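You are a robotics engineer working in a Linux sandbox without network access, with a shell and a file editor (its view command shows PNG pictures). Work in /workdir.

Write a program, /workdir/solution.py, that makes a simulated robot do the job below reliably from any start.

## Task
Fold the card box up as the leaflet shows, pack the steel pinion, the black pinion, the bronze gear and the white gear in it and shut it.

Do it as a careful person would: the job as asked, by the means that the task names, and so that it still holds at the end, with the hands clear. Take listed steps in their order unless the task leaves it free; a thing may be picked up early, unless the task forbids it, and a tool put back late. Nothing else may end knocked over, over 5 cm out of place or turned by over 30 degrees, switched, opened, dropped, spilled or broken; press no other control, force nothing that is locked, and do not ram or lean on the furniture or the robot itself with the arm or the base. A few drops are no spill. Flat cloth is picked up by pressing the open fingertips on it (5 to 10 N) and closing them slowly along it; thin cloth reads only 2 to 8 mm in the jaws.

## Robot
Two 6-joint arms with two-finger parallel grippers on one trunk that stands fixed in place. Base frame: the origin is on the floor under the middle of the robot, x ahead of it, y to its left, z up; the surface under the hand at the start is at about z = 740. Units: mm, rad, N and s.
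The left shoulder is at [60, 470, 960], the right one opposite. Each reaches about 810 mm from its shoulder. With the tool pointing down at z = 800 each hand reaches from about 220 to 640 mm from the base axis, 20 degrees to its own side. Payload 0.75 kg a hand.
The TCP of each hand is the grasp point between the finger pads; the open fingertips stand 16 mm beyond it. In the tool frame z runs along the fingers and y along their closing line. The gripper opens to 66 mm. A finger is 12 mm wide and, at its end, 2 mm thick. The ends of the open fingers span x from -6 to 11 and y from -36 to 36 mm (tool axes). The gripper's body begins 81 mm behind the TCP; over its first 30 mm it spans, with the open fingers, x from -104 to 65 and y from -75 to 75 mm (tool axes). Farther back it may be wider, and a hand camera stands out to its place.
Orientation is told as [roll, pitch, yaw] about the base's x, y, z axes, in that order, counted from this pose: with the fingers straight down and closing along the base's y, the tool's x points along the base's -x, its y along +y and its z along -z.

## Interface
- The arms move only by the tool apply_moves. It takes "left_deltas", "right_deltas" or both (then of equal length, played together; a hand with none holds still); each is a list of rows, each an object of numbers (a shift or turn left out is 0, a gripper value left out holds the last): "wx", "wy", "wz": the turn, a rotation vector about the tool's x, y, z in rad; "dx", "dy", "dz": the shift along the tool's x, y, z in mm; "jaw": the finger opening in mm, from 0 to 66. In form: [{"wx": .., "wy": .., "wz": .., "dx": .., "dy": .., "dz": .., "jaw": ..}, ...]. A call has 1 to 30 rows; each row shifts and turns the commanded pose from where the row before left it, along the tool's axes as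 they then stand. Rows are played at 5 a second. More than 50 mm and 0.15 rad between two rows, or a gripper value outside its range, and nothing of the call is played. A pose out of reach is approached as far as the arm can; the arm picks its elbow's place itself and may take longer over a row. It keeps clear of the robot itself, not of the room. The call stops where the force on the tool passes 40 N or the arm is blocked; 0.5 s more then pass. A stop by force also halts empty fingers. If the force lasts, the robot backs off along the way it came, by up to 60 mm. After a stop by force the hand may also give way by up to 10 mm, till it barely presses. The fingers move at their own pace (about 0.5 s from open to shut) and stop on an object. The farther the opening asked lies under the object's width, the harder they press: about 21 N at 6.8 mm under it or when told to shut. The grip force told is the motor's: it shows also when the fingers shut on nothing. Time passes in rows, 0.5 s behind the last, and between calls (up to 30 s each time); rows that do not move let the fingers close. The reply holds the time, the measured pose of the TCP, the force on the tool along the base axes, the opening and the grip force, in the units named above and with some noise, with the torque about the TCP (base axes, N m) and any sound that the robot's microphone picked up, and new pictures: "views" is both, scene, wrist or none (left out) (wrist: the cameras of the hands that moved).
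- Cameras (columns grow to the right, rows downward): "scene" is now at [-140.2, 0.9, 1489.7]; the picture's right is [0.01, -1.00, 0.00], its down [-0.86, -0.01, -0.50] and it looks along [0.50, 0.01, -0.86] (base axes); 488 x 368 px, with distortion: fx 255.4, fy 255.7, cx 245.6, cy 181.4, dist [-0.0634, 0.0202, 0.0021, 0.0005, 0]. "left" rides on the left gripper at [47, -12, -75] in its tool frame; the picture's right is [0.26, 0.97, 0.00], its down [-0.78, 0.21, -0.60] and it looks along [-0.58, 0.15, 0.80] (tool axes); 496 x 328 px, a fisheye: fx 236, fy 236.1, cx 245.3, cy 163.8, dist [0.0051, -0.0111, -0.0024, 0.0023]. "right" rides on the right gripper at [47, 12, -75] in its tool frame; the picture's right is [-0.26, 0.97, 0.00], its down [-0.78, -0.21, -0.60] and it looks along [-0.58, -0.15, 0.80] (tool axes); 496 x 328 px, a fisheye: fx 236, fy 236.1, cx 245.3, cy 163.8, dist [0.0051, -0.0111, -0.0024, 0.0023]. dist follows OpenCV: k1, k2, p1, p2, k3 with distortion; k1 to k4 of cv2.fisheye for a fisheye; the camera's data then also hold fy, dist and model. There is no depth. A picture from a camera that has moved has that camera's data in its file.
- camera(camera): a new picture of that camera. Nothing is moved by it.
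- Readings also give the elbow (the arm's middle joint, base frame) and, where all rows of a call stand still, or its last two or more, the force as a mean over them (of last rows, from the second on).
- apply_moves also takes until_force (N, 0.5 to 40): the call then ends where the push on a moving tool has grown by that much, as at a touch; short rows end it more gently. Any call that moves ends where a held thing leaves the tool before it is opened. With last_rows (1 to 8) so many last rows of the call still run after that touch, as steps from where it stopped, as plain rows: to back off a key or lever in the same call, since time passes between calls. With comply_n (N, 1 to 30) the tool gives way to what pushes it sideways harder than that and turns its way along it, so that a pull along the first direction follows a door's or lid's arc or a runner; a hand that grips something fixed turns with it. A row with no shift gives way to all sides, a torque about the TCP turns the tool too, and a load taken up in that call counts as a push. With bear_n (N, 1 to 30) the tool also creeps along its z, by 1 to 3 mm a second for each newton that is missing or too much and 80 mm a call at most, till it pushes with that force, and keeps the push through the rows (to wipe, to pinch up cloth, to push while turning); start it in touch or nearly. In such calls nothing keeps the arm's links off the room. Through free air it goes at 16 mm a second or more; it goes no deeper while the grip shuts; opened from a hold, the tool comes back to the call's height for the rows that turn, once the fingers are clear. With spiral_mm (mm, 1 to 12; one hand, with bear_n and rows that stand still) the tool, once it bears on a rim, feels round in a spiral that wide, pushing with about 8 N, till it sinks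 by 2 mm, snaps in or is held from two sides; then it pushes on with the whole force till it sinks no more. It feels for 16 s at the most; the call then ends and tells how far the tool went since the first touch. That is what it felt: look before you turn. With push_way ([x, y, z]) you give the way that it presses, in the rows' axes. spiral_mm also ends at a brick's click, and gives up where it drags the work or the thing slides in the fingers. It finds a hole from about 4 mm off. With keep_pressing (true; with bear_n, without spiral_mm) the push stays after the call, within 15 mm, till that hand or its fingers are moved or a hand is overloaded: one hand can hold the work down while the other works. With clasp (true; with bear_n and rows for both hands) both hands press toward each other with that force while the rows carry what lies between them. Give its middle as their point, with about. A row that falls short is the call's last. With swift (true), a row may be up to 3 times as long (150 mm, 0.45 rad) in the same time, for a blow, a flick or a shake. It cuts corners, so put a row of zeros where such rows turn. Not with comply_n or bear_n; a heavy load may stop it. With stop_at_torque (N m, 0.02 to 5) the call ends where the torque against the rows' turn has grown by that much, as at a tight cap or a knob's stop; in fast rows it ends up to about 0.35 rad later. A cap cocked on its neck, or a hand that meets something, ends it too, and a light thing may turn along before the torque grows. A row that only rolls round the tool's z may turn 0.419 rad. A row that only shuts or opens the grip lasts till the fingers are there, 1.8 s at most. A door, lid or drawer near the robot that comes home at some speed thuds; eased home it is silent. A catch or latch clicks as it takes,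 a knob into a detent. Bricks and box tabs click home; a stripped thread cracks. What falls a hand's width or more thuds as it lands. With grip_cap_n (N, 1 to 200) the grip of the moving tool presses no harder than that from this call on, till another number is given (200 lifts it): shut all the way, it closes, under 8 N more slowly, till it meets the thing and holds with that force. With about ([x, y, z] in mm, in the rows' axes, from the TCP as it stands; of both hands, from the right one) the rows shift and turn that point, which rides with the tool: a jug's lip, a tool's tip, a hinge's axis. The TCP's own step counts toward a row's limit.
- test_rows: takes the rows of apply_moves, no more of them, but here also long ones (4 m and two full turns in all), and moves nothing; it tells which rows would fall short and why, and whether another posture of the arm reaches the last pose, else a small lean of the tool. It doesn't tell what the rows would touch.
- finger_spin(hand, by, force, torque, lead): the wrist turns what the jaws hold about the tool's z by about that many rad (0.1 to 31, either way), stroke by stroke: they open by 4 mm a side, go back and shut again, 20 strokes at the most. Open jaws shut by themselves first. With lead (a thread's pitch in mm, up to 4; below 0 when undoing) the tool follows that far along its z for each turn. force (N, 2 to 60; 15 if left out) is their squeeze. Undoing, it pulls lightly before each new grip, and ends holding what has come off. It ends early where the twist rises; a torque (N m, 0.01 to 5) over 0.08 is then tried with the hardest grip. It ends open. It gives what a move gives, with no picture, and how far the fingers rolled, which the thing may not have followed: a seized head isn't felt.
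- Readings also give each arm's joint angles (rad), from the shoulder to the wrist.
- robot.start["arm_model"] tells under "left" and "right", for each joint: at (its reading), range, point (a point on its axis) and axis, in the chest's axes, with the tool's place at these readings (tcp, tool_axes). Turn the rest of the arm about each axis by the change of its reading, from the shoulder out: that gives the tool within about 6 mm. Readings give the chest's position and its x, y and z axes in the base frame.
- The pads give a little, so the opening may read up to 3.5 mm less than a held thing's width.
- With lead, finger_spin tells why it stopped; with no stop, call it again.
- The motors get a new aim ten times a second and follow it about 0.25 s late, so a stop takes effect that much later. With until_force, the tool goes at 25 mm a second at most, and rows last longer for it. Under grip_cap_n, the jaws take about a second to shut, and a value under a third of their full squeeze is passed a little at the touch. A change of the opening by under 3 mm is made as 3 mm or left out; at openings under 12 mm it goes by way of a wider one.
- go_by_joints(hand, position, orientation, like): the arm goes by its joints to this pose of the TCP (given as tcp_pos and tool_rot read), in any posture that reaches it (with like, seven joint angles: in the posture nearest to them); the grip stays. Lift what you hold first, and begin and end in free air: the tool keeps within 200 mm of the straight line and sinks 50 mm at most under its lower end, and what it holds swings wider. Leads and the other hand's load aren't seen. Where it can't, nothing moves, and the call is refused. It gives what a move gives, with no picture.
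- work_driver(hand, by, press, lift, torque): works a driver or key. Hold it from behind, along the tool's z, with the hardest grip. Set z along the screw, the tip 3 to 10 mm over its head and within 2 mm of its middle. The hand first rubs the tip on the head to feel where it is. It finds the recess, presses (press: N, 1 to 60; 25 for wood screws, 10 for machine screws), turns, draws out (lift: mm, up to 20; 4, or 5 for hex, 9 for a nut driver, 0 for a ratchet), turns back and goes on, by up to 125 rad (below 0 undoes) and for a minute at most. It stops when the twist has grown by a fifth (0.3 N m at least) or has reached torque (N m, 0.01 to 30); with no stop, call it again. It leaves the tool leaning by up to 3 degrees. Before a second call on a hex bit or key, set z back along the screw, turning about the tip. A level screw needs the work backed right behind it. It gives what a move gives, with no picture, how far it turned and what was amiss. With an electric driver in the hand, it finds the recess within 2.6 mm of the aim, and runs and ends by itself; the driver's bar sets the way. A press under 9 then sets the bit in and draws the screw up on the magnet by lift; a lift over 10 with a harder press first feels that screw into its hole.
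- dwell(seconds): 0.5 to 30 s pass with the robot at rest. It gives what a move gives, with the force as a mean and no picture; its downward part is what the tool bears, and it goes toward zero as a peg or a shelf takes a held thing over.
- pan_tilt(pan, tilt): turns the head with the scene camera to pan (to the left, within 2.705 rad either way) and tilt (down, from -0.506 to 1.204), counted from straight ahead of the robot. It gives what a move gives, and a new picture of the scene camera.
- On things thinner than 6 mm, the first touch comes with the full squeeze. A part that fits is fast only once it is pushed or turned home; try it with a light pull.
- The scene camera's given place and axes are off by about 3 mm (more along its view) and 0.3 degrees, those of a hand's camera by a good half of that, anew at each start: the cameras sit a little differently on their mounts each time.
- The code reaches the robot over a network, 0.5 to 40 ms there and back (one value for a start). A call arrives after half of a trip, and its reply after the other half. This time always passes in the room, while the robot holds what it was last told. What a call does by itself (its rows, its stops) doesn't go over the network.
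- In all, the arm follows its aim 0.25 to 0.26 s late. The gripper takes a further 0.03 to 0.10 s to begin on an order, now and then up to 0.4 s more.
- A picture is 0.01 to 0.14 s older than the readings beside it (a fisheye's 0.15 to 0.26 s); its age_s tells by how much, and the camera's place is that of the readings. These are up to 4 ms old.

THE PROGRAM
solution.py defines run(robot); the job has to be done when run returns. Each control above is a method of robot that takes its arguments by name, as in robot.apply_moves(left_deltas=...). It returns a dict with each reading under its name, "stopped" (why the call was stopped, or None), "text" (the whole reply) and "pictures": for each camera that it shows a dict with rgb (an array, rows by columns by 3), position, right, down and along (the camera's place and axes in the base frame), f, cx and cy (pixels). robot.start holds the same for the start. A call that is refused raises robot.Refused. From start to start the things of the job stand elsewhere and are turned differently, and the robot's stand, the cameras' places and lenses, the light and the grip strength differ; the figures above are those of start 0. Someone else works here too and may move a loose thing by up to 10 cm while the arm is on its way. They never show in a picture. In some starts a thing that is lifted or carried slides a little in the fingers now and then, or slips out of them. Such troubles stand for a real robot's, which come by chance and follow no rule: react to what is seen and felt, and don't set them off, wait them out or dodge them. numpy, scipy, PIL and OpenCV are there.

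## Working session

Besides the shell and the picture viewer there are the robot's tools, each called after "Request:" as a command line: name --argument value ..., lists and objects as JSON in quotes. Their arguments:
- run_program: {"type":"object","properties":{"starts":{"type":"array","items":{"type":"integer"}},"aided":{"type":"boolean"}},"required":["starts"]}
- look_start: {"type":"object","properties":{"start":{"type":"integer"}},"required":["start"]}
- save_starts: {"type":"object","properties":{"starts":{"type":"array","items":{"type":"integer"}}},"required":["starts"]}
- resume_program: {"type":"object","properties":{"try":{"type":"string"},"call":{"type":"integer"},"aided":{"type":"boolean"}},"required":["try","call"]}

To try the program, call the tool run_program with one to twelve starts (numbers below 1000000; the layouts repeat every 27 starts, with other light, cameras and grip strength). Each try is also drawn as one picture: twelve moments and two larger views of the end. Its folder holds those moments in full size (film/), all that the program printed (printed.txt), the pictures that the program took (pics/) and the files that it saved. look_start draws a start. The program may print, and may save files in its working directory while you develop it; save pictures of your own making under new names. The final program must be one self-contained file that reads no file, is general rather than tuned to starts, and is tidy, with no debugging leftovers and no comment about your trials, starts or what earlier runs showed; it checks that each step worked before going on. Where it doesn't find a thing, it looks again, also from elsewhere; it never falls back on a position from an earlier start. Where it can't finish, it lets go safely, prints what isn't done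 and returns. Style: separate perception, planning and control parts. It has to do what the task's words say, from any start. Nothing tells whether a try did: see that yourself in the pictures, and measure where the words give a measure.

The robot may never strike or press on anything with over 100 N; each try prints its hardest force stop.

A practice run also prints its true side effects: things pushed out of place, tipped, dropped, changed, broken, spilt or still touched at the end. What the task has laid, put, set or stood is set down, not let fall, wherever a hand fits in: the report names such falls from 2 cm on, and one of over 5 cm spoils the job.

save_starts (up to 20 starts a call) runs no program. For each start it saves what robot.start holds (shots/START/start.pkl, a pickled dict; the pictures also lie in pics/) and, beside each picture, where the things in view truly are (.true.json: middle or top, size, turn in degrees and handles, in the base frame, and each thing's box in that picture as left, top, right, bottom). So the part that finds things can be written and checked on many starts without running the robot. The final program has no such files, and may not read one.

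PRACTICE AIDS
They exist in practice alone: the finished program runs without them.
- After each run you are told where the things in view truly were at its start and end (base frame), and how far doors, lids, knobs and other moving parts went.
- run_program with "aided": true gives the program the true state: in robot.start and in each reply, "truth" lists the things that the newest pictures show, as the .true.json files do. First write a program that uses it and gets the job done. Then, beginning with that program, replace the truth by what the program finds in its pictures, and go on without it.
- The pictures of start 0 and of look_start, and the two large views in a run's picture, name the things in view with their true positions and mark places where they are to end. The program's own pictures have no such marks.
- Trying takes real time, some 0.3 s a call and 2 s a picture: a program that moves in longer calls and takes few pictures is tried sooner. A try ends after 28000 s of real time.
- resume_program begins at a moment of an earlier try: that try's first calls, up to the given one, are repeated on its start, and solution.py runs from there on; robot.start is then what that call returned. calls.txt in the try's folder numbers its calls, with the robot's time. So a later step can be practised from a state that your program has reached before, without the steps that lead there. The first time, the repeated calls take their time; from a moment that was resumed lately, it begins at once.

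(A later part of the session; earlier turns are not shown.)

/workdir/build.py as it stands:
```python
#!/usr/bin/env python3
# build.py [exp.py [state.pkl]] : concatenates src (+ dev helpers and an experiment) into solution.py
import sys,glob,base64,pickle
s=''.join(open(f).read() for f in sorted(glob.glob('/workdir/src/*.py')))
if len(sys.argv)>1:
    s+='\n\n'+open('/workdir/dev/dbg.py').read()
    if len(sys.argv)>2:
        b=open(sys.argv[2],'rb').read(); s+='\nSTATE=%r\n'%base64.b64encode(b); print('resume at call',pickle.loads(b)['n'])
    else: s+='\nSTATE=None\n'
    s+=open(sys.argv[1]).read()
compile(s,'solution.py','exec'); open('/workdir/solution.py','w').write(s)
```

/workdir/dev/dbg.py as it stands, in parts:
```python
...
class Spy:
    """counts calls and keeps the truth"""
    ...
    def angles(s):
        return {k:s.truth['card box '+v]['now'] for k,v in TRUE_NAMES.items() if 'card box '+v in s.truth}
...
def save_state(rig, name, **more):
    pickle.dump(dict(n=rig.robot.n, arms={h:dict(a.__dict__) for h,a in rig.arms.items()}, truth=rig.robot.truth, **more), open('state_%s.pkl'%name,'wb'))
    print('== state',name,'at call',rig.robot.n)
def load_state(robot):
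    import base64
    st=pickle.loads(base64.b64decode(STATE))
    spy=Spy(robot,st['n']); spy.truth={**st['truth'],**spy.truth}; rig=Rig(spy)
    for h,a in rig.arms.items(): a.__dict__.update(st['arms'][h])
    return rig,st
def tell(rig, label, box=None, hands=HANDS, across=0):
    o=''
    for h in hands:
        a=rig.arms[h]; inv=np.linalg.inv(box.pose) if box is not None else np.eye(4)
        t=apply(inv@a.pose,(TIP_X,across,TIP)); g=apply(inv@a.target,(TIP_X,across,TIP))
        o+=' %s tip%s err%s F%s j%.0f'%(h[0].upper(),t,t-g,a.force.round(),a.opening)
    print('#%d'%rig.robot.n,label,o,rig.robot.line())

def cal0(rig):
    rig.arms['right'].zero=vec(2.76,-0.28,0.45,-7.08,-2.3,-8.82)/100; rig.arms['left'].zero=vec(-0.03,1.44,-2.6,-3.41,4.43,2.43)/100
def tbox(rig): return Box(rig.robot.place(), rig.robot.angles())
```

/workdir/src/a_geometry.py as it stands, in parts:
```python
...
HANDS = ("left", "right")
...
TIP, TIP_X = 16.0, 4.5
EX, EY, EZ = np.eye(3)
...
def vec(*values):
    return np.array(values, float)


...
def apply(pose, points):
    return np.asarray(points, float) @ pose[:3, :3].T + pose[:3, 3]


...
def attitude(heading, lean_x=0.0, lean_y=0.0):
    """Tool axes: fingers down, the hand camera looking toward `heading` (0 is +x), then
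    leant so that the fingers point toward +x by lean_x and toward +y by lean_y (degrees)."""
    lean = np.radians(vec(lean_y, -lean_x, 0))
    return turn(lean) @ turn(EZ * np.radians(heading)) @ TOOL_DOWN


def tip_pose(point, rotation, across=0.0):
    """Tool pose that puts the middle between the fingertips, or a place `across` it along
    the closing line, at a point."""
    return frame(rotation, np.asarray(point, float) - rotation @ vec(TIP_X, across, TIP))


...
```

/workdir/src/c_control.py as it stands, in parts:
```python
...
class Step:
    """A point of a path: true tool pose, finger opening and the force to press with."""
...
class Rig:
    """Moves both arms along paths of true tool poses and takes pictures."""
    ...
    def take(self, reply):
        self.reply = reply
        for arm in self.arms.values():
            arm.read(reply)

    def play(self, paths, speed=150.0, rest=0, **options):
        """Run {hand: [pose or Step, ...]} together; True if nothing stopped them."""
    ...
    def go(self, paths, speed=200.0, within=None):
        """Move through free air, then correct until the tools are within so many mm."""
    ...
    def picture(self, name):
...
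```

```bash
cd /workdir && ls runs/004_start0/pics runs/003_start0/pics | head -80; cat mont.py tools_up.py tmp/fit1.py tmp/hand.py
```

```text
runs/003_start0/pics:
000_left.json
000_left.png
000_right.json
000_right.png
000_scene.json
000_scene.png
003_scene.json
003_scene.png
005_right.json
005_right.png
007_right.json
007_right.png
009_right.json
009_right.png
013_left.json
013_left.png
015_left.json
015_left.png
017_left.json
017_left.png
020_left.json
020_left.png
022_left.json
022_left.png
024_left.json
024_left.png
028_right.json
028_right.png
030_right.json
030_right.png
032_right.json
032_right.png

runs/004_start0/pics:
000_left.json
000_left.png
000_right.json
000_right.png
000_scene.json
000_scene.png
003_left.json
003_left.png
006_left.json
006_left.png
008_left.json
008_left.png
010_left.json
010_left.png
012_left.json
012_left.png
014_left.json
014_left.png
017_left.json
017_left.png
019_left.json
019_left.png
021_left.json
021_left.png
import sys, cv2, numpy as np, os
# usage: mont.py out cols scale rot180(0/1) files...
out=sys.argv[1]; cols=int(sys.argv[2]); s=float(sys.argv[3]); rot=int(sys.argv[4])
ims=[]
for f in sys.argv[5:]:
    im=cv2.imread(f)
    if rot and ('left' in os.path.basename(f) or 'right' in os.path.basename(f)): im=im[::-1,::-1]
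    im=cv2.resize(im,None,fx=s,fy=s,interpolation=cv2.INTER_CUBIC if s>1 else cv2.INTER_AREA)
    cv2.putText(im,os.path.basename(f)[:-4],(3,14),0,0.5,(0,255,255),1)
    ims.append(im)
H=max(i.shape[0] for i in ims); W=max(i.shape[1] for i in ims)
ims=[cv2.copyMakeBorder(i,0,H-i.shape[0],0,W-i.shape[1],0) for i in ims]
while len(ims)%cols: ims.append(ims[0]*0)
cv2.imwrite(out,np.vstack([np.hstack(ims[r*cols:r*cols+cols]) for r in range(len(ims)//cols)]))
import sys, cv2
# usage: up.py in out scale [x0 y0 x1 y1]
im=cv2.imread(sys.argv[1]); s=float(sys.argv[3])
if len(sys.argv)>4:
    x0,y0,x1,y1=map(int,sys.argv[4:8]); im=im[y0:y1,x0:x1]
cv2.imwrite(sys.argv[2],cv2.resize(im,None,fx=s,fy=s,interpolation=cv2.INTER_CUBIC))
exec(open('/workdir/dev/base0.py').read())
from scipy.optimize import least_squares
from scipy.ndimage import map_coordinates
import sys
HALF=[(0,330),(62,330),(73,290),(77,287),(77,277),(121,262),(121,188),(110,160),(95,146),(77,137),(83,137),(123,137),(133,120),(133,78),(135,78),(135,-78),(133,-78),(133,-120),(123,-137),(83,-137),(77,-141),(77,-193),(0,-193)]
try: HALF=json.load(open('/workdir/tmp/half.json'))
except: pass
def outline(H):
    H=np.array(H,float); return np.vstack([H,(H*[-1,1])[::-1][1:-1]])
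def samples(O,step=4):
    P=[];N=[]
    for a,b in zip(O,np.roll(O,-1,0)):
        L=np.linalg.norm(b-a)
        if L<8: continue
        t=(b-a)/L; n=np.array([-t[1],t[0]])
        for s in np.linspace(2.5,L-2.5,max(2,int(L/step))): P.append(a+t*s);N.append(n)
    return np.array(P),np.array(N)
def feat(rgb):
    f=cv2.GaussianBlur(rgb.astype('f4'),(0,0),0.6); s=f.sum(2)+1
    return (f[...,0]-f[...,2])/s, f[...,0]-f[...,2], s/3
def fit(cam,T,O,show=None):
    # cam is corrected in place; T: box pose
    P,N=samples(O); ch,d,v=feat(cam.rgb)
    for rng in (30,20,12,6,4,3):
        W=np.c_[P,np.full(len(P),2.9)]@T[:3,:3].T+T[:3,3]; Nw=np.c_[N,0*P[:,0]]@T[:3,:3].T
        facing=((cam.p-W)*Nw).sum(1)>0; W[facing,2]-=2.9*0
        uv=cam.proj(W); tv=cam.proj(W+np.cross(Nw,[0,0,1]))-uv; n=np.c_[-tv[:,1],tv[:,0]]; n/=np.linalg.norm(n,axis=1)[:,None]
        n*=np.sign(((cam.proj(W+Nw)-uv)*n).sum(1))[:,None]
        s=np.arange(-rng-3,rng+3.01,0.5); Q=uv[:,None]+s[None,:,None]*n[:,None]
        ok=(Q[...,0]>1).all(1)&(Q[...,0]<cam.rgb.shape[1]-2).all(1)&(Q[...,1]>1).all(1)&(Q[...,1]<cam.rgb.shape[0]-2).all(1)
        C=map_coordinates(ch,[Q[...,1],Q[...,0]],order=1); D=map_coordinates(d,[Q[...,1],Q[...,0]],order=1);V=map_coordinates(v,[Q[...,1],Q[...,0]],order=1)
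        g=(D[:,4:-8]-D[:,8:-4]); valid=(C[:,:-12]>0.08)&(C[:,12:]<-0.07)&(V[:,12:]>50)
        sc=np.where(valid,g,0); k=sc.argmax(1); i=np.arange(len(k)); ok&=sc[i,k]>15
        k=np.clip(k,1,g.shape[1]-2); den=g[i,k-1]-2*g[i,k]+g[i,k+1]; off=np.clip(0.5*(g[i,k-1]-g[i,k+1])/np.minimum(den,-1e-6),-1,1)
        m=uv+(s[k+6]+off*0.5)[:,None]*n
        W[facing,2]-=1.8
        p0,Rc=cam.p.copy(),cam.R.copy()
        def res(x):
            cam.p=p0+x[:3]; cam.R=rv(x[3:]/200)@Rc
            return np.r_[((cam.proj(W[ok])-m[ok])*n[ok]).sum(1),x*0.01]
        r=least_squares(res,np.zeros(6),loss='cauchy',f_scale=max(0.5,rng/6)); e=res(r.x)[:-6]
    return ok.sum(),np.median(abs(e)),m[ok],W[ok]
def boxT(x,y,th):
    T=np.eye(4);T[:3,:3]=rv([0,0,th]);T[:3,3]=[x,y,740];return T
if __name__=='__main__':
    L=pickle.load(open('/workdir/runs/005_start0/log.pkl','rb'))[:-5]
    T=boxT(381.1,27.68,np.radians(-0.525)); O=outline(HALF); out=[]; acc=0;wt=0
    s=3;X,Y=np.meshgrid(np.arange(160,-160,-1/s),np.arange(360,-220,-1/s),indexing='ij'); G=np.stack([X,Y,X*0+2.9],-1)@T[:3,:3].T+T[:3,3]
    for h,r,pic in L:
        c=Cam(pic); p0,Rc=c.p.copy(),c.R.copy()
        n,e,m,W=fit(c,T,O)
        dR=c.R@Rc.T; tcp=np.array(r[h+'_tcp_pos']); tt=c.p+dR@(tcp-p0); Rt=rpy(*r[h+'_tool_rot'])
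        print(h,n,'%.2f'%e,'tcp',tcp,'rot',np.array(r[h+'_tool_rot']),'d',tt-tcp,'dR',np.degrees(Rot.from_matrix(dR).as_rotvec()),'in tool',np.degrees(Rt.T@Rot.from_matrix(dR).as_rotvec()))
        out.append((h,r,tt,dR@Rt,n,e))
        uv=c.proj(G).astype('f4'); im=cv2.remap(c.rgb,uv[...,0],uv[...,1],cv2.INTER_CUBIC).astype('f4')
        good=cv2.erode((cv2.GaussianBlur(c.rgb.max(2),(0,0),2)>115).astype('u1'),np.ones((7,7)))
        w=cv2.remap(good.astype('f4'),uv[...,0],uv[...,1],cv2.INTER_LINEAR)*((c.p[2]-743)/np.linalg.norm(G-c.p,axis=-1)**2*100)**6*(1 if h=='right' else 0.3)*(e<0.8)
        acc=acc+im*w[...,None]; wt=wt+w
    pickle.dump(out,open('/workdir/tmp/fit1.pkl','wb'))
    im=(acc/(wt[...,None]+1e-20))[...,::-1].clip(0,255).astype('u1').copy()
    for Yv in range(-200,360,20): cv2.putText(im,str(Yv),(int((360-Yv)*s)-10,15),0,0.4,(0,255,255)); cv2.line(im,(int((360-Yv)*s),20),(int((360-Yv)*s),30),(0,255,255))
    for Xv in range(-140,160,20): cv2.putText(im,str(Xv),(0,int((160-Xv)*s)),0,0.4,(0,255,255))
    cv2.imwrite('/workdir/tmp/rect.png',im)
    for p in O: cv2.circle(im,(int((360-p[1])*s),int((160-p[0])*s)),2,(0,0,255),-1)
    cv2.imwrite('/workdir/tmp/a.png',im)
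exec(open('/workdir/src/a_geometry.py').read())
import pickle
L=pickle.load(open('/workdir/runs/005_start0/log.pkl','rb'))[-5:]
zr=vec(2.76,-0.28,0.45,-7.08,-2.3,-8.82)/100; zl=vec(-0.03,1.44,-2.6,-3.41,4.43,2.43)/100
out=[]
for (h,r,pic),ax,dep in ((L[0],0,-33),(L[2],1,0)):
    c=Camera(pic); q=inverse('right',read_pose(r,'right')); c.pose=forward('right',q+zr)@np.linalg.inv(forward('right',q))@c.pose
    T=forward('left',inverse('left',read_pose(r,'left'))+zl); s=4
    Z,A=np.meshgrid(np.arange(-190,40,1/s),np.arange(-130,100,1/s),indexing='ij')
    P=np.zeros(Z.shape+(3,)); P[...,2]=Z; P[...,ax]=A; P[...,1-ax]=dep
    uv=c.project(apply(T,P)).astype('f4'); im=cv2.remap(c.rgb,uv[...,0],uv[...,1],cv2.INTER_CUBIC)[...,::-1]
    im=((im/255.)**0.6*255).astype('u1').copy()
    for z in range(-180,40,20): cv2.line(im,(0,(z+190)*s),(2000,(z+190)*s),(0,160,255),1); cv2.putText(im,str(z),(0,(z+190)*s-2),0,0.5,(0,0,255))
    for a in range(-120,100,20): cv2.line(im,((a+130)*s,0),((a+130)*s,2000),(0,160,255),1); cv2.putText(im,str(a),((a+130)*s,14),0,0.5,(0,0,255))
    out.append(im)
cv2.imwrite('/workdir/tmp/a.png',np.hstack(out))
# own camera: triangulate mirrored finger corners
h,r,pic=L[0]; c=Camera(pic); c.pose=np.linalg.inv(read_pose(r,'right'))@c.pose
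W,H=496,328
def px(u,v): return vec(W-1-((u+.5)/1.8-.5),H-1-((v+.5)/1.8-.5))
for n,a,b in (('tip low',(326,422),(588,357)),('tip high',(322,385),(574,327)),('top',(178,70),(628,16)),('hole low',(293,365),(604,322)),('hole top',(172,95),(643,36)),('hole back',(90,270),(783,158))):
    f=lambda P:np.r_[c.project(P)-px(*a),c.project(P*[1,-1,1])-px(*b)]
    s=least_squares(f,[0,33,0]); print(n,s.x.round(1),s.fun.round(1))
```

```bash
cd /workdir && cat > dev/e1.py <<'EOF'
def run(robot):
    rig,st=load_state(robot); box=tbox(rig); B=box.pose
    L,R=rig.arms['left'],rig.arms['right']
    a=attitude(90,20,0); c=33*np.sign((a[:,1]@-EX))
    rig.play({'left':[Step(push=(0,0,-15))]},50,rest=1); tell(rig,'press',box,['left'])
    rig.play({'right':[B@tip_pose((-140,-40,3),a,c),Step(push=(0,0,-2))]},50,rest=1); tell(rig,'down',box,['right'],c)
    rig.play({'right':[B@tip_pose((-135,-40,3),a,c),Step(push=(12,0,-2))]},50,rest=1); tell(rig,'pre',box,HANDS,c)
    rig.play({'right':[Step(push=(10,0,0))]},50,rest=1); tell(rig,'pre',box,['right'],c)
    for th in (2,4,6,9,12,16,20,30,45,60):
        t=np.radians(th); d=vec(np.cos(t),0,-np.sin(t))
        f=10 if th<25 else 3
        rig.play({'right':[Step(B@tip_pose(vec(-81.5,-40,3)-53.5*d,a,c),push=f*vec(1,0,0))]},50,rest=1); tell(rig,'th%d'%th,box,['right'],c)
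        if th==6: rig.picture('right'); rig.picture('scene')
    rig.picture('right'); rig.picture('scene'); tell(rig,'pic',box,HANDS,c)
    save_state(rig,'end')
EOF
./build.py dev/e1.py runs/011_start0/state_above.pkl
```

```text
resume at call 10
```

Request:
resume_program --try "011_start0" --call 10 --aided true

```text
start 0: the program ran to its end; ended at 28 s after 18 calls; force stops 0; side effects: sb box is still touched; picture: runs/012_start0/film.png
truly, at the start (base frame, mm): card box middle [381.0, 28.0, 741.0], turned 0.0 degrees; steel pinion middle [606.0, 103.0, 749.0], turned -39.0 degrees; card box inside top [381.0, 29.0, 743.0], turned 0.0 degrees; black pinion middle [591.0, 231.0, 749.0], turned 88.0 degrees; bronze gear middle [583.0, 299.0, 749.0], turned -73.0 degrees; white gear middle [583.0, -101.0, 749.0], turned 9.0 degrees; card box front wall middle [380.0, -81.0, 741.0], turned to -0.0 degrees (shut 90.0, open 0.0); card box wall top middle [380.0, -110.0, 741.0], turned to -0.0 degrees (shut 90.0, open 0.0); card box inner wall middle [380.0, -140.0, 741.0], turned to -0.0 degrees (shut 90.0, open 0.0); card box left front ear middle [272.0, -79.0, 741.0], turned to -0.0 degrees (shut 90.0, open 0.0); card box left side middle [273.0, 29.0, 741.0], turned to -0.0 degrees (shut 90.0, open 0.0); card box right front ear middle [488.0, -81.0, 741.0], turned to -0.0 degrees (shut 90.0, open 0.0); card box lid middle [383.0, 239.0, 741.0], turned to 0.0 degrees (shut 90.0, open 0.0); card box back wall middle [382.0, 136.0, 741.0], turned to -0.0 degrees (shut 90.0, open 0.0); card box right side middle [489.0, 27.0, 741.0], turned to -0.0 degrees (shut 90.0, open 0.0); card box left lid wing middle [285.0, 243.0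, 741.0], turned to 0.0 degrees (shut 90.0, open 0.0)
truly, at the end (base frame, mm): card box middle [416.0, 25.0, 741.0], turned 3.0 degrees; steel pinion middle [606.0, 103.0, 749.0], turned -39.0 degrees; card box inside top [416.0, 27.0, 743.0], turned 3.0 degrees; black pinion middle [591.0, 231.0, 749.0], turned 88.0 degrees; bronze gear middle [583.0, 299.0, 749.0], turned -73.0 degrees; white gear middle [583.0, -101.0, 749.0], turned 9.0 degrees; card box back wall middle [411.0, 133.0, 741.0], turned to 0.1 degrees (shut 90.0, open 0.0); card box left side middle [308.0, 20.0, 742.0], turned to 0.5 degrees (shut 90.0, open 0.0); card box left front ear middle [312.0, -87.0, 742.0], turned to -0.0 degrees (shut 90.0, open 0.0); card box right back ear middle [519.0, 137.0, 742.0], turned to 0.1 degrees (shut 90.0, open 0.0); card box right side middle [524.0, 30.0, 742.0], turned to 0.1 degrees (shut 90.0, open 0.0); card box left back ear middle [303.0, 128.0, 742.0], turned to 0.1 degrees (shut 90.0, open 0.0); card box front wall middle [420.0, -83.0, 742.0], turned to 0.1 degrees (shut 90.0, open 0.0); card box lid middle [406.0, 236.0, 742.0], turned to -0.1 degrees (shut 90.0, open 0.0); card box wall top middle [422.0, -113.0, 742.0], turned to -0.0 degrees (shut 90.0, open 0.0); card box inner wall middle [423.0, -142.0, 742.0], turned to -0.0 degrees (shut 90.0, open 0.0)
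truly, parts that move: card box front wall turns from 90 (shut) to 0 (open) degrees: -0 at the start, -0 to 0.1 on the way, 0.1 at the end; card box wall top turns from 90 (shut) to 0 (open) degrees: -0 at the start, -0 to -0 on the way, -0 at the end; card box inner wall turns from 90 (shut) to 0 (open) degrees: -0 at the start, -0 to -0 on the way, -0 at the end; card box left front ear turns from 90 (shut) to 0 (open) degrees: -0 at the start, -0 to -0 on the way, -0 at the end; card box left side turns from 90 (shut) to 0 (open) degrees: -0 at the start, -0 to 5.5 on the way, 0.5 at the end; card box right front ear turns from 90 (shut) to 0 (open) degrees: -0 at the start, -0 to -0 on the way, -0 at the end; card box lid turns from 90 (shut) to 0 (open) degrees: 0 at the start, -0.1 to 0 on the way, -0.1 at the end; card box back wall turns from 90 (shut) to 0 (open) degrees: -0 at the start, -0 to 0.1 on the way, 0.1 at the end
#11 press  L tip[11.6 60.9  4.9] err[-2.5 -4.1 -0.1] F[-5.  1. 18.] j0 box(407,23,741|-1.1 t0) 
#12 down  R tip[-137.7  -39.1    3.5] err[2.3 0.9 0.5] F[ -5. -12.   5.] j66 box(407,23,741|-1.1 t0) 
#13 pre  L tip[49.  64.5  4.6] err[ 1.9 -0.9 -0.4] F[-3.  3. 16.] j0 R tip[-125.3  -43.1    3.6] err[ 9.7 -3.1  0.6] F[ -9. -10.   4.] j66 box(414,25,741|2.1 t0) 
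#14 pre  R tip[-124.9  -43.2    3.7] err[10.1 -3.2  0.7] F[-10. -12.   2.] j66 box(414,25,741|1.9 t0) 
#15 th2  R tip[-124.4  -43.8    4.5] err[10.6 -3.8 -0.3] F[-3.  2. -7.] j66 box(415,25,741|2.1 t0) 
#16 th4  R tip[-124.2  -43.9    5.3] err[10.7 -3.9 -1.4] F[-4.  2. -7.] j66 box(415,25,741|2.1 t0) nS=2
#17 th6  R tip[-123.7  -44.2    7.2] err[11.  -4.2 -1.4] F[-5. -2. -8.] j66 box(415,25,741|2.3 t0) nS=4
#20 th9  R tip[-123.4  -44.2    8.8] err[10.9 -4.2 -2.6] F[-3.  1. -8.] j66 box(415,25,741|2.5 t0) nS=6
#21 th12  R tip[-117.1  -44.6   15.5] err[16.7 -4.6  1.4] F[-1. -2. -7.] j66 box(416,25,741|2.6 t0) 
#22 th16  R tip[-115.   -45.1   20.3] err[17.9 -5.1  2.6] F[ 0. -1. -6.] j66 box(416,25,741|2.6 t0) 
#23 th20  R tip[-113.9  -45.5   23.7] err[17.9 -5.5  2.4] F[-0.  0. -6.] j66 box(416,25,741|2.6 t0) 
#24 th30  R tip[-120.1  -43.1   30.8] err[ 7.8 -3.1  1. ] F[ 0.  2. -6.] j66 box(416,25,741|2.6 t0) 
#25 th45  R tip[-113.6  -42.1   41. ] err[ 5.7 -2.1  0.1] F[-2. -1. -7.] j66 box(416,25,741|2.6 t0) 
#26 th60  R tip[-102.7  -43.5   49.7] err[ 5.6 -3.5  0.4] F[-0. -2. -7.] j66 box(416,25,741|2.6 t0) 
#28 pic  L tip[49.7 64.2  4.4] err[ 2.5 -1.2 -0.6] F[-3.  3. 17.] j0 R tip[-102.7  -43.5   49.7] err[ 5.6 -3.5  0.4] F[-0. -2. -7.] j66 box(416,25,741|2.6 t0) 
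== state end at call 28
```

```bash
cd /workdir && cat >> dev/dbg.py <<'EOF'

def hand_cloud(jaw):
    P=[]
    def box(x0,x1,y0,y1,z0,z1,s=8):
        g=[np.linspace(a,b,max(2,int(abs(b-a)/s)+1)) for a,b in((x0,x1),(y0,y1),(z0,z1))]
        G=np.stack(np.meshgrid(*g,indexing='ij'),-1); m=np.zeros(G.shape[:3],bool); m[[0,-1]]=1; m[:,[0,-1]]=1; m[:,:,[0,-1]]=1; P.append(G[m])
    for z in np.linspace(16,-75,24):
        x0=np.interp(-z,[-16,52],[0,-30]); x1=np.interp(-z,[-16,52],[9,28]); yi=np.interp(-z,[-16,55],[0,5]); yo=np.interp(-z,[-16,30,55],[2,21,25])
        for s in (1,-1): box(x0,x1,s*(jaw/2+yi),s*(jaw/2+yo),z,z,6)
    box(-30,20,-76,76,-75,-125); box(-104,-45,-25,25,-88,-132); box(38,62,-25,25,-71,-92); box(-35,35,-35,35,-125,-230); box(-70,-30,-20,20,-110,-140)
    return np.vstack(P)
def hand_gap(A,ja,Bp,jb):
    from scipy.spatial import cKDTree
    return cKDTree(apply(A,hand_cloud(ja))).query(apply(Bp,hand_cloud(jb)))[0].min()
EOF
cat > dev/e1.py <<'EOF'
def run(robot):
    rig=Rig(Spy(robot)); cal0(rig); box=tbox(rig); B=box.pose
    L,R=rig.arms['left'],rig.arms['right']
    hold=attitude(-90,0,-40)
    rig.go({'left':[Step(B@tip_pose((-30,0,60),hold),0),B@tip_pose((-30,0,20),hold)],'right':[B@tip_pose((-60,-200,100),attitude(90))]},within=1.5)
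    rig.picture('scene')
    rig.play({'left':[B@tip_pose((-30,0,5),hold),Step(push=(0,0,-6))]},50,rest=1)
    rig.play({'left':[B@tip_pose((0,0,5),hold),Step(push=(0,0,0)),B@tip_pose((0,0,20),hold)]},50,rest=1); tell(rig,'drag',box,['left'])
    save_state(rig,'dragged')
    for N,P in ((6,15),(9,18),(12,20),(16,25)):
        box=tbox(rig); B=box.pose
        a=attitude(90,15,20); c=33*np.sign((a[:,1]@-EX)); Y=-5
        print('gap',hand_gap(tip_pose((-20,Y,5),hold),0,tip_pose((-135,Y,3),a,c),66))
        rig.go({'left':[B@tip_pose((-20,Y,15),hold)],'right':[B@tip_pose((-142,Y,15),a,c)]},within=1.5)
        rig.play({'left':[B@tip_pose((-20,Y,5),hold),Step(push=(0,0,-P))],'right':[B@tip_pose((-140,Y,4),a,c),B@tip_pose((-135,Y,4),a,c),Step(push=(0,0,-2))]},50,rest=1); tell(rig,'down',box,['right'],c)
        rig.play({'left':[Step(push=(-N*0.8,0,-P))],'right':[Step(push=(N,0,-1))]},50,rest=1); tell(rig,'pre %d'%N,box,['right'],c)
        for th in (3,6,9,12,16,20,25,30,35):
            t=np.radians(th); d=vec(np.cos(t),0,-np.sin(t))
            rig.play({'right':[Step(B@tip_pose(vec(-81.5,Y,4)-53.5*d,a,c),push=N*d)]},50,rest=1); tell(rig,'th%d'%th,box,['right'],c)
            if th>=9 and rig.robot.angles()['near side']<th/3: break
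        else: break
        rig.play({'left':[Step(push=(0,0,0)),B@tip_pose((-20,Y,15),hold)],'right':[Step(B@tip_pose((-142,Y,25),a,c),push=(0,0,0))]},80)
    rig.picture('right'); rig.picture('scene'); tell(rig,'pic',box,HANDS,c)
    save_state(rig,'end')
EOF
./build.py dev/e1.py
```

```text
(no output)
```

Request:
run_program --starts '[0]' --aided true

```text
start 0: the program ran to its end; ended at 60 s after 55 calls; force stops 0; side effects: sb box is still touched; sb box left side is still touched; picture: runs/013_start0/film.png
truly, at the start (base frame, mm): card box middle [381.0, 28.0, 741.0], turned 0.0 degrees; steel pinion middle [606.0, 103.0, 749.0], turned -39.0 degrees; card box inside top [381.0, 29.0, 743.0], turned 0.0 degrees; black pinion middle [591.0, 231.0, 749.0], turned 88.0 degrees; bronze gear middle [583.0, 299.0, 749.0], turned -73.0 degrees; white gear middle [583.0, -101.0, 749.0], turned 9.0 degrees; card box front wall middle [380.0, -81.0, 741.0], turned to -0.0 degrees (shut 90.0, open 0.0); card box wall top middle [380.0, -110.0, 741.0], turned to -0.0 degrees (shut 90.0, open 0.0); card box inner wall middle [380.0, -140.0, 741.0], turned to -0.0 degrees (shut 90.0, open 0.0); card box left front ear middle [272.0, -79.0, 741.0], turned to -0.0 degrees (shut 90.0, open 0.0); card box left side middle [273.0, 29.0, 741.0], turned to -0.0 degrees (shut 90.0, open 0.0); card box right front ear middle [488.0, -81.0, 741.0], turned to -0.0 degrees (shut 90.0, open 0.0); card box lid middle [383.0, 239.0, 741.0], turned to 0.0 degrees (shut 90.0, open 0.0); card box back wall middle [382.0, 136.0, 741.0], turned to -0.0 degrees (shut 90.0, open 0.0); card box right side middle [489.0, 27.0, 741.0], turned to -0.0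 degrees (shut 90.0, open 0.0); card box left lid wing middle [285.0, 243.0, 741.0], turned to 0.0 degrees (shut 90.0, open 0.0)
truly, at the end (base frame, mm): card box middle [409.0, 24.0, 741.0], turned 1.0 degrees; steel pinion middle [606.0, 103.0, 749.0], turned -39.0 degrees; card box inside top [409.0, 26.0, 743.0], turned 1.0 degrees; black pinion middle [591.0, 231.0, 749.0], turned 88.0 degrees; bronze gear middle [583.0, 299.0, 749.0], turned -73.0 degrees; white gear middle [583.0, -101.0, 749.0], turned 9.0 degrees; card box left side middle [303.0, 21.0, 752.0], turned to 23.1 degrees (shut 90.0, open 0.0); card box left front ear middle [306.0, -86.0, 752.0], turned to 0.0 degrees (shut 90.0, open 0.0); card box back wall middle [406.0, 132.0, 741.0], turned to 0.1 degrees (shut 90.0, open 0.0); card box front wall middle [412.0, -84.0, 742.0], turned to 0.1 degrees (shut 90.0, open 0.0); card box left back ear middle [300.0, 129.0, 752.0], turned to 0.1 degrees (shut 90.0, open 0.0); card box right side middle [517.0, 27.0, 741.0], turned to 0.0 degrees (shut 90.0, open 0.0); card box wall top middle [412.0, -114.0, 742.0], turned to -0.0 degrees (shut 90.0, open 0.0); card box right back ear middle [514.0, 134.0, 742.0], turned to 0.1 degrees (shut 90.0, open 0.0); card box right front ear middle [520.0, -81.0, 742.0], turned to 0.0 degrees (shut 90.0, open 0.0); card box inner wall middle [413.0, -144.0, 742.0], turned to -0.0 degrees (shut 90.0, open 0.0)
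truly, parts that move: card box front wall turns from 90 (shut) to 0 (open) degrees: -0 at the start, -0 to 0.1 on the way, 0.1 at the end; card box wall top turns from 90 (shut) to 0 (open) degrees: -0 at the start, -0 to -0 on the way, -0 at the end; card box inner wall turns from 90 (shut) to 0 (open) degrees: -0 at the start, -0 to -0 on the way, -0 at the end; card box left front ear turns from 90 (shut) to 0 (open) degrees: -0 at the start, -0 to -0 on the way, 0 at the end; card box left side turns from 90 (shut) to 0 (open) degrees: -0 at the start, -0 to 23.1 on the way, 23.1 at the end; card box right front ear turns from 90 (shut) to 0 (open) degrees: -0 at the start, -0 to -0 on the way, 0 at the end; card box lid turns from 90 (shut) to 0 (open) degrees: 0 at the start, 0 to 0 on the way, 0 at the end; card box back wall turns from 90 (shut) to 0 (open) degrees: -0 at the start, -0 to 0.1 on the way, 0.1 at the end
 ] F[-7.  5. -8.] j66 box(409,25,741|1.4 t0) nS=3
#28 th12  R tip[-133.7   -3.4   11. ] err[ 0.2  1.6 -4.1] F[-9.  2. -9.] j66 box(409,25,741|1.4 t0) nS=6
#29 th16  R tip[-133.5   -3.5   13.3] err[-0.6  1.5 -5.4] F[-9.  4. -8.] j66 box(409,25,741|1.4 t0) nS=8
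#30 th20  R tip[-132.8   -3.5   16.6] err[-1.   1.5 -5.7] F[ -7.   8. -10.] j66 box(409,25,741|1.4 t0) nS=12
#31 th25  R tip[-132.    -3.8   19.4] err[-2.1  1.2 -7.2] F[-6.  9. -9.] j66 box(409,25,741|1.4 t0) nS=15
#32 th30  R tip[-114.6  -12.2   25.7] err[13.2 -7.2 -5. ] F[-1. -2. -7.] j66 box(409,25,741|1.4 t0) 
gap 15.07123018770228
#35 down  R tip[-135.1   -3.8    5.5] err[-0.1  1.2  1.5] F[ -7. -12.   8.] j66 box(409,24,741|1.1 t0) 
#36 pre 12  R tip[-134.5   -3.3    5.3] err[0.5 1.7 1.3] F[-16.  -8.   8.] j66 box(409,24,741|1.1 t0) 
#37 th3  R tip[-134.4   -3.4    5.6] err[ 0.5  1.6 -1.2] F[-8.  9. -8.] j66 box(409,24,741|1.1 t0) 
#38 th6  R tip[-134.2   -3.2    6.4] err[ 0.5  1.8 -3.2] F[ -8.   8. -10.] j66 box(409,24,741|1.1 t0) 
#39 th9  R tip[-134.2   -3.4    7.3] err[ 0.2  1.6 -5.1] F[-9.  7. -8.] j66 box(409,24,741|1.1 t0) nS=2
gap 15.07123018770228
#43 down  R tip[-136.8   -3.7    5.4] err[-1.8  1.3  1.4] F[ -8. -13.   7.] j66 box(409,24,741|1.4 t0) 
#44 pre 16  R tip[-134.4   -3.7    5.3] err[0.6 1.3 1.3] F[-23. -12.   7.] j66 box(409,24,741|1.4 t0) 
#45 th3  R tip[-134.3   -3.5    5.5] err[ 0.6  1.5 -1.3] F[-14.   6.  -7.] j66 box(409,24,741|1.4 t0) 
#46 th6  R tip[-134.2   -3.5    5.8] err[ 0.5  1.5 -3.8] F[-15.   6.  -7.] j66 box(409,24,741|1.4 t0) nS=1
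#47 th9  R tip[-134.3   -3.6    7.5] err[ 0.1  1.4 -4.8] F[-15.   4.  -8.] j66 box(409,24,741|1.4 t0) nS=3
#48 th12  R tip[-134.1   -3.5    9.2] err[-0.3  1.5 -5.9] F[-15.   6.  -9.] j66 box(409,24,741|1.4 t0) nS=5
#49 th16  R tip[-133.5   -3.6   13.9] err[-0.5  1.4 -4.8] F[-15.   3.  -9.] j66 box(409,24,741|1.4 t0) nS=10
#50 th20  R tip[-133.3   -4.    16.4] err[-1.5  1.  -5.9] F[-14.   5.  -8.] j66 box(409,24,741|1.4 t0) nS=13
#51 th25  R tip[-132.7   -3.9   18.4] err[-2.7  1.1 -8.2] F[-14.   4.  -9.] j66 box(409,24,741|1.4 t0) nS=15
#52 th30  R tip[-131.3   -4.3   23.1] err[-3.5  0.7 -7.7] F[-14.   4.  -8.] j66 box(409,24,741|1.4 t0) nS=20
#53 th35  R tip[-130.5   -4.4   25.5] err[-5.2  0.6 -9.2] F[-14.   4.  -6.] j66 box(409,24,741|1.4 t0) nS=23
#55 pic  L tip[14.  -4.7  5.1] err[1.  0.3 0.1] F[13. -1. 17.] j0 R tip[-130.5   -4.4   25.5] err[-5.2  0.6 -9.2] F[-14.   4.  -6.] j66 box(409,24,741|1.4 t0) nS=23
== state end at call 55
```

```bash
cd /workdir && head -24 runs/013_start0/printed.txt | cut -c1-150; python3 mont.py tmp/a.png 2 1.6 1 $(ls runs/013_start0/pics/*_right.png | tail -1) $(ls runs/013_start0/pics/*_scene.png | tail -1)
```

```text
#7 drag  L tip[-1.2  0.1 18.3] err[-1.2  0.1 -1.7] F[ 8. -8. -9.] j0 box(407,26,742|1.4 t0) 
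== state dragged at call 7
gap 15.07123018770228
#11 down  R tip[-137.5   -5.4    5.2] err[-2.5 -0.4  1.2] F[ -9. -13.   9.] j66 box(407,26,741|1.4 t0) 
#12 pre 6  R tip[-135.1   -5.2    5.2] err[-0.1 -0.2  1.2] F[-12. -10.   7.] j66 box(407,26,741|1.4 t0) 
#13 th3  R tip[-134.6   -5.2    5.5] err[ 0.3 -0.2 -1.3] F[-3. 10. -7.] j66 box(408,26,741|1.1 t0) 
#14 th6  R tip[-134.5   -5.2    7. ] err[ 0.2 -0.2 -2.5] F[-2. 10. -9.] j66 box(408,26,741|1.1 t0) nS=2
#15 th9  R tip[-134.4   -5.6    8.9] err[-0.1 -0.6 -3.5] F[-4.  6. -9.] j66 box(408,26,741|1.1 t0) nS=4
#16 th12  R tip[-134.3   -5.4   11.2] err[-0.4 -0.4 -3.9] F[-3.  8. -8.] j66 box(408,26,741|1.1 t0) nS=6
#17 th16  R tip[-133.9   -5.8   13.4] err[-1.  -0.8 -5.4] F[-4.  7. -9.] j66 box(408,26,741|1.2 t0) nS=9
#18 th20  R tip[-122.2   -9.8   20.3] err[ 9.5 -4.8 -2. ] F[ 0. -0. -6.] j66 box(408,26,741|1.2 t0) 
gap 15.07123018770228
#23 down  R tip[-135.    -3.5    5.4] err[0.  1.5 1.4] F[ -6. -13.   7.] j66 box(409,25,741|1.4 t0) 
#24 pre 9  R tip[-134.1   -3.4    5.3] err[0.9 1.6 1.3] F[-16. -13.   6.] j66 box(409,25,741|1.4 t0) 
#25 th3  R tip[-133.8   -3.2    5.6] err[ 1.2  1.8 -1.2] F[-8.  2. -7.] j66 box(409,25,741|1.4 t0) 
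#26 th6  R tip[-133.9   -3.3    6.5] err[ 0.8  1.7 -3. ] F[-8.  5. -8.] j66 box(409,25,741|1.4 t0) nS=1
#27 th9  R tip[-133.8   -3.3    8.3] err[ 0.5  1.7 -4. ] F[-7.  5. -8.] j66 box(409,25,741|1.4 t0) nS=3
#28 th12  R tip[-133.7   -3.4   11. ] err[ 0.2  1.6 -4.1] F[-9.  2. -9.] j66 box(409,25,741|1.4 t0) nS=6
#29 th16  R tip[-133.5   -3.5   13.3] err[-0.6  1.5 -5.4] F[-9.  4. -8.] j66 box(409,25,741|1.4 t0) nS=8
#30 th20  R tip[-132.8   -3.5   16.6] err[-1.   1.5 -5.7] F[ -7.   8. -10.] j66 box(409,25,741|1.4 t0) nS=12
#31 th25  R tip[-132.    -3.8   19.4] err[-2.1  1.2 -7.2] F[-6.  9. -9.] j66 box(409,25,741|1.4 t0) nS=15
#32 th30  R tip[-114.6  -12.2   25.7] err[13.2 -7.2 -5. ] F[-1. -2. -7.] j66 box(409,25,741|1.4 t0) 
gap 15.07123018770228
#35 down  R tip[-135.1   -3.8    5.5] err[-0.1  1.2  1.5] F[ -7. -12.   8.] j66 box(409,24,741|1.1 t0) 
```

View /workdir/tmp/a.png

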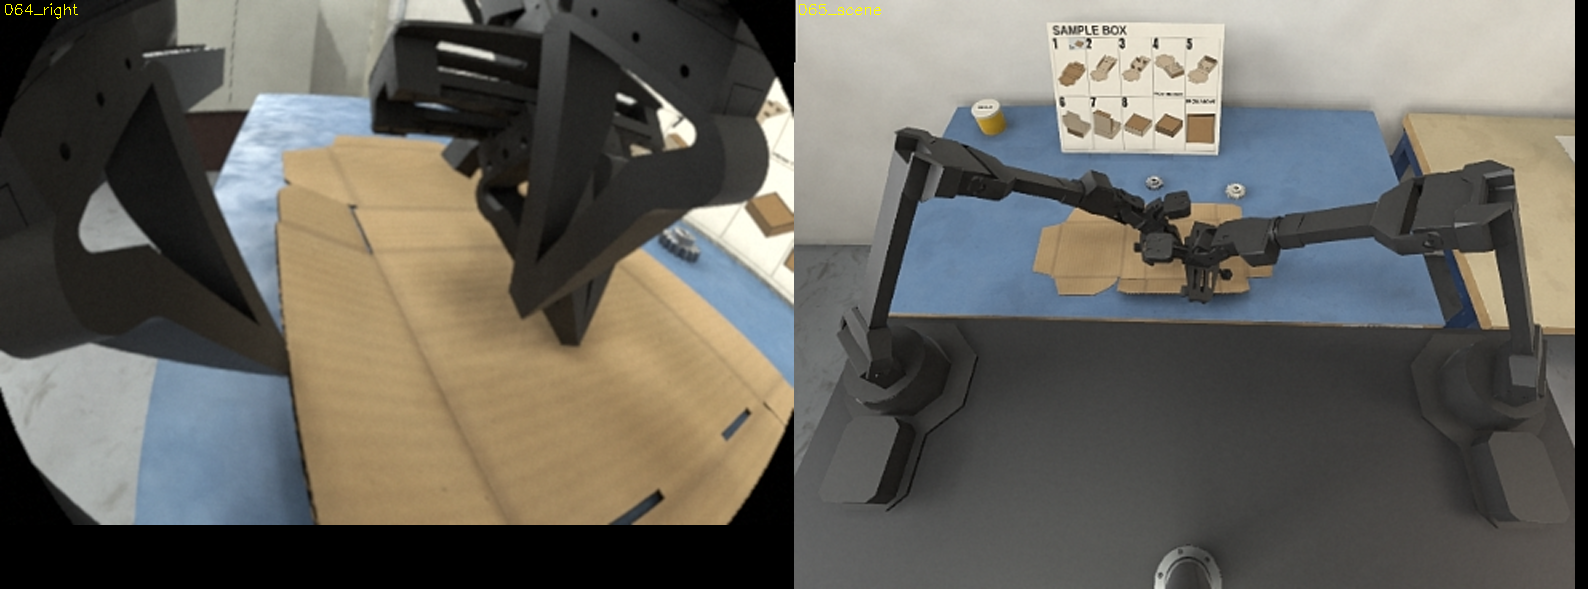

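```bash
cd /workdir && cat > dev/e1.py <<'EOF'
def run(robot):
    rig,st=load_state(robot); box=tbox(rig); B=box.pose
    L,R=rig.arms['left'],rig.arms['right']
    hold=attitude(-90,0,-40)
    a=attitude(90,15,20); c=33*np.sign((a[:,1]@-EX)); Y=-5; N=16
    for th in (40,45,50,55):
        t=np.radians(th); d=vec(np.cos(t),0,-np.sin(t))
        rig.play({'right':[Step(B@tip_pose(vec(-81.5,Y,4)-53.5*d,a,c),push=N*d)]},50,rest=1); tell(rig,'th%d'%th,box,['right'],c)
    here=apply(np.linalg.inv(B)@R.pose,(TIP_X,c,TIP))
    rig.play({'right':[Step(B@tip_pose(here,a,c),push=(8,0,0))],'left':[Step(push=(-6,0,-20))]},50,rest=1); tell(rig,'flat push',box,['right'],c)
    rig.play({'right':[Step(B@tip_pose(here+vec(0,0,-8),a,c),push=(6,0,0))]},50,rest=1); tell(rig,'under',box,['right'],c)
    rig.play({'right':[Step(B@tip_pose(here+vec(0,0,-14),a,c),push=(3,0,0))]},50,rest=1); tell(rig,'under',box,['right'],c)
    rig.picture('right')
    rig.play({'right':[Step(B@tip_pose((-150,Y,20),a,c),push=(0,0,0))],'left':[Step(push=(0,0,-15))]},50,rest=1); tell(rig,'off',box,['right'],c)
    for i in range(3):
        rig.take(rig.robot.dwell(seconds=2)); print(rig.robot.angles()['near side'])
    rig.picture('right'); rig.picture('scene'); tell(rig,'pic',box,HANDS,c)
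    save_state(rig,'end')
EOF
./build.py dev/e1.py runs/013_start0/state_end.pkl
```

```text
resume at call 55
```

Request:
resume_program --try "013_start0" --call 55 --aided true

```text
start 0: the program ran to its end; ended at 77 s after 14 calls; force stops 0; side effects: sb box is still touched; picture: runs/014_start0/film.png
truly, at the start (base frame, mm): card box middle [381.0, 28.0, 741.0], turned 0.0 degrees; steel pinion middle [606.0, 103.0, 749.0], turned -39.0 degrees; card box inside top [381.0, 29.0, 743.0], turned 0.0 degrees; black pinion middle [591.0, 231.0, 749.0], turned 88.0 degrees; bronze gear middle [583.0, 299.0, 749.0], turned -73.0 degrees; white gear middle [583.0, -101.0, 749.0], turned 9.0 degrees; card box front wall middle [380.0, -81.0, 741.0], turned to -0.0 degrees (shut 90.0, open 0.0); card box wall top middle [380.0, -110.0, 741.0], turned to -0.0 degrees (shut 90.0, open 0.0); card box inner wall middle [380.0, -140.0, 741.0], turned to -0.0 degrees (shut 90.0, open 0.0); card box left front ear middle [272.0, -79.0, 741.0], turned to -0.0 degrees (shut 90.0, open 0.0); card box left side middle [273.0, 29.0, 741.0], turned to -0.0 degrees (shut 90.0, open 0.0); card box right front ear middle [488.0, -81.0, 741.0], turned to -0.0 degrees (shut 90.0, open 0.0); card box lid middle [383.0, 239.0, 741.0], turned to 0.0 degrees (shut 90.0, open 0.0); card box back wall middle [382.0, 136.0, 741.0], turned to -0.0 degrees (shut 90.0, open 0.0); card box right side middle [489.0, 27.0, 741.0], turned to -0.0 degrees (shut 90.0, open 0.0); card box left lid wing middle [285.0, 243.0, 741.0], turned to 0.0 degrees (shut 90.0, open 0.0)
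truly, at the end (base frame, mm): card box middle [409.0, 24.0, 741.0], turned 2.0 degrees; steel pinion middle [606.0, 103.0, 749.0], turned -39.0 degrees; card box inside top [409.0, 25.0, 743.0], turned 2.0 degrees; black pinion middle [591.0, 231.0, 749.0], turned 88.0 degrees; bronze gear middle [583.0, 299.0, 749.0], turned -73.0 degrees; white gear middle [583.0, -101.0, 749.0], turned 9.0 degrees; card box left side middle [305.0, 21.0, 755.0], turned to 31.2 degrees (shut 90.0, open 0.0); card box left front ear middle [308.0, -87.0, 755.0], turned to -0.0 degrees (shut 90.0, open 0.0); card box back wall middle [406.0, 132.0, 741.0], turned to 0.1 degrees (shut 90.0, open 0.0); card box front wall middle [412.0, -85.0, 742.0], turned to 0.1 degrees (shut 90.0, open 0.0); card box left back ear middle [302.0, 128.0, 755.0], turned to 0.1 degrees (shut 90.0, open 0.0); card box right side middle [517.0, 27.0, 742.0], turned to 0.0 degrees (shut 90.0, open 0.0); card box wall top middle [413.0, -114.0, 742.0], turned to -0.0 degrees (shut 90.0, open 0.0); card box right back ear middle [514.0, 134.0, 742.0], turned to 0.1 degrees (shut 90.0, open 0.0); card box right front ear middle [520.0, -81.0, 742.0], turned to -0.0 degrees (shut 90.0, open 0.0); card box inner wall middle [414.0, -144.0, 742.0], turned to -0.0 degrees (shut 90.0, open 0.0)
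truly, parts that move: card box front wall turns from 90 (shut) to 0 (open) degrees: -0 at the start, -0 to 0.1 on the way, 0.1 at the end; card box wall top turns from 90 (shut) to 0 (open) degrees: -0 at the start, -0 to -0 on the way, -0 at the end; card box inner wall turns from 90 (shut) to 0 (open) degrees: -0 at the start, -0 to -0 on the way, -0 at the end; card box left front ear turns from 90 (shut) to 0 (open) degrees: -0 at the start, -0 to -0 on the way, -0 at the end; card box left side turns from 90 (shut) to 0 (open) degrees: -0 at the start, -0 to 63.8 on the way, 31.2 at the end; card box right front ear turns from 90 (shut) to 0 (open) degrees: -0 at the start, -0 to -0 on the way, -0 at the end; card box lid turns from 90 (shut) to 0 (open) degrees: 0 at the start, 0 to 0 on the way, 0 at the end; card box back wall turns from 90 (shut) to 0 (open) degrees: -0 at the start, -0 to 0.1 on the way, 0.1 at the end
#56 th40  R tip[-128.    -3.3   31.9] err[-5.5  1.7 -6.5] F[-13.   5.  -5.] j66 box(409,24,741|1.4 t0) nS=31
#57 th45  R tip[-125.9   -3.2   35.1] err[-6.6  1.8 -6.8] F[-14.   4.  -4.] j66 box(409,24,741|1.4 t0) nS=35
#58 th50  R tip[-114.7   -9.7   37.1] err[ 1.1 -4.7 -7.9] F[-8.  1. -4.] j66 box(409,24,741|1.4 t0) nS=51
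#59 th55  R tip[-108.8  -10.9   40.5] err[ 3.4 -5.9 -7.3] F[-8. -2. -5.] j66 box(409,24,741|1.4 t0) nS=59
#60 flat push  R tip[-103.3  -12.1   38.4] err[ 5.5 -1.2 -2.1] F[-3.  6.  2.] j66 box(409,24,741|1.6 t0) nS=64
#61 under  R tip[-103.5  -12.8   33.2] err[ 5.3 -1.9  0.7] F[-5. -1.  4.] j66 box(409,24,741|1.6 t0) nS=61
#62 under  R tip[-105.6  -12.8   25.8] err[ 3.1 -1.9 -0.7] F[-4. -3.  6.] j66 box(409,24,741|1.6 t0) nS=56
#64 off  R tip[-149.5   -4.9   18.9] err[ 0.5  0.1 -1.1] F[ 6. 12. -6.] j66 box(409,24,741|1.6 t0) nS=31
31.2
31.2
31.2
#69 pic  L tip[13.7 -4.3  5.6] err[1.1 0.1 0.6] F[-7.  6. 17.] j0 R tip[-150.6   -6.3   19.7] err[-0.6 -1.3 -0.3] F[ 1.  2. -6.] j66 box(409,24,741|1.6 t0) nS=31
== state end at call 69
```

```bash
cd /workdir && cat > dev/e1.py <<'EOF'
def run(robot):
    rig,st=load_state(robot); box=tbox(rig); B=box.pose
    L,R=rig.arms['left'],rig.arms['right']
    hold=attitude(-90,0,-40); Y=-20
    rig.play({'left':[Step(push=(0,0,0)),B@tip_pose((-20,0,20),hold),B@tip_pose((10,20,20),hold),B@tip_pose((10,20,5),hold),Step(push=(0,0,-15))]},80)
    a=attitude(90,20,25)
    def at(th,r=42,off=4):
        t=np.radians(th); return B@tip_pose(vec(-81.5,Y,1.5)+r*vec(-np.cos(t),0,np.sin(t))+off*vec(-np.sin(t),0,-np.cos(t)),a)
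    rig.play({'right':[Step(B@tip_pose((-150,Y,15),a),0)]},80,rest=2)
    last=20
    for th in (70,90,105,120,135,150,165,175):
        print('gap',hand_gap(at(th),0,L.pose,0))
        rig.play({'right':[at(t) for t in np.arange(last,th+1,5)]},100,rest=1); tell(rig,'th%d'%th,box,['right']); top=rig.robot.angles()['near side']
        last=max(20,th-65)
        rig.play({'right':[at(t) for t in np.arange(th,last-1,-5)]},100,rest=1); print('   ',top,'->',rig.robot.angles()['near side'])
        if th==120: save_state(rig,'mid'); rig.picture('scene')
    rig.picture('scene'); tell(rig,'pic',box,HANDS)
    save_state(rig,'end')
EOF
./build.py dev/e1.py runs/014_start0/state_end.pkl
```

```text
resume at call 69
```

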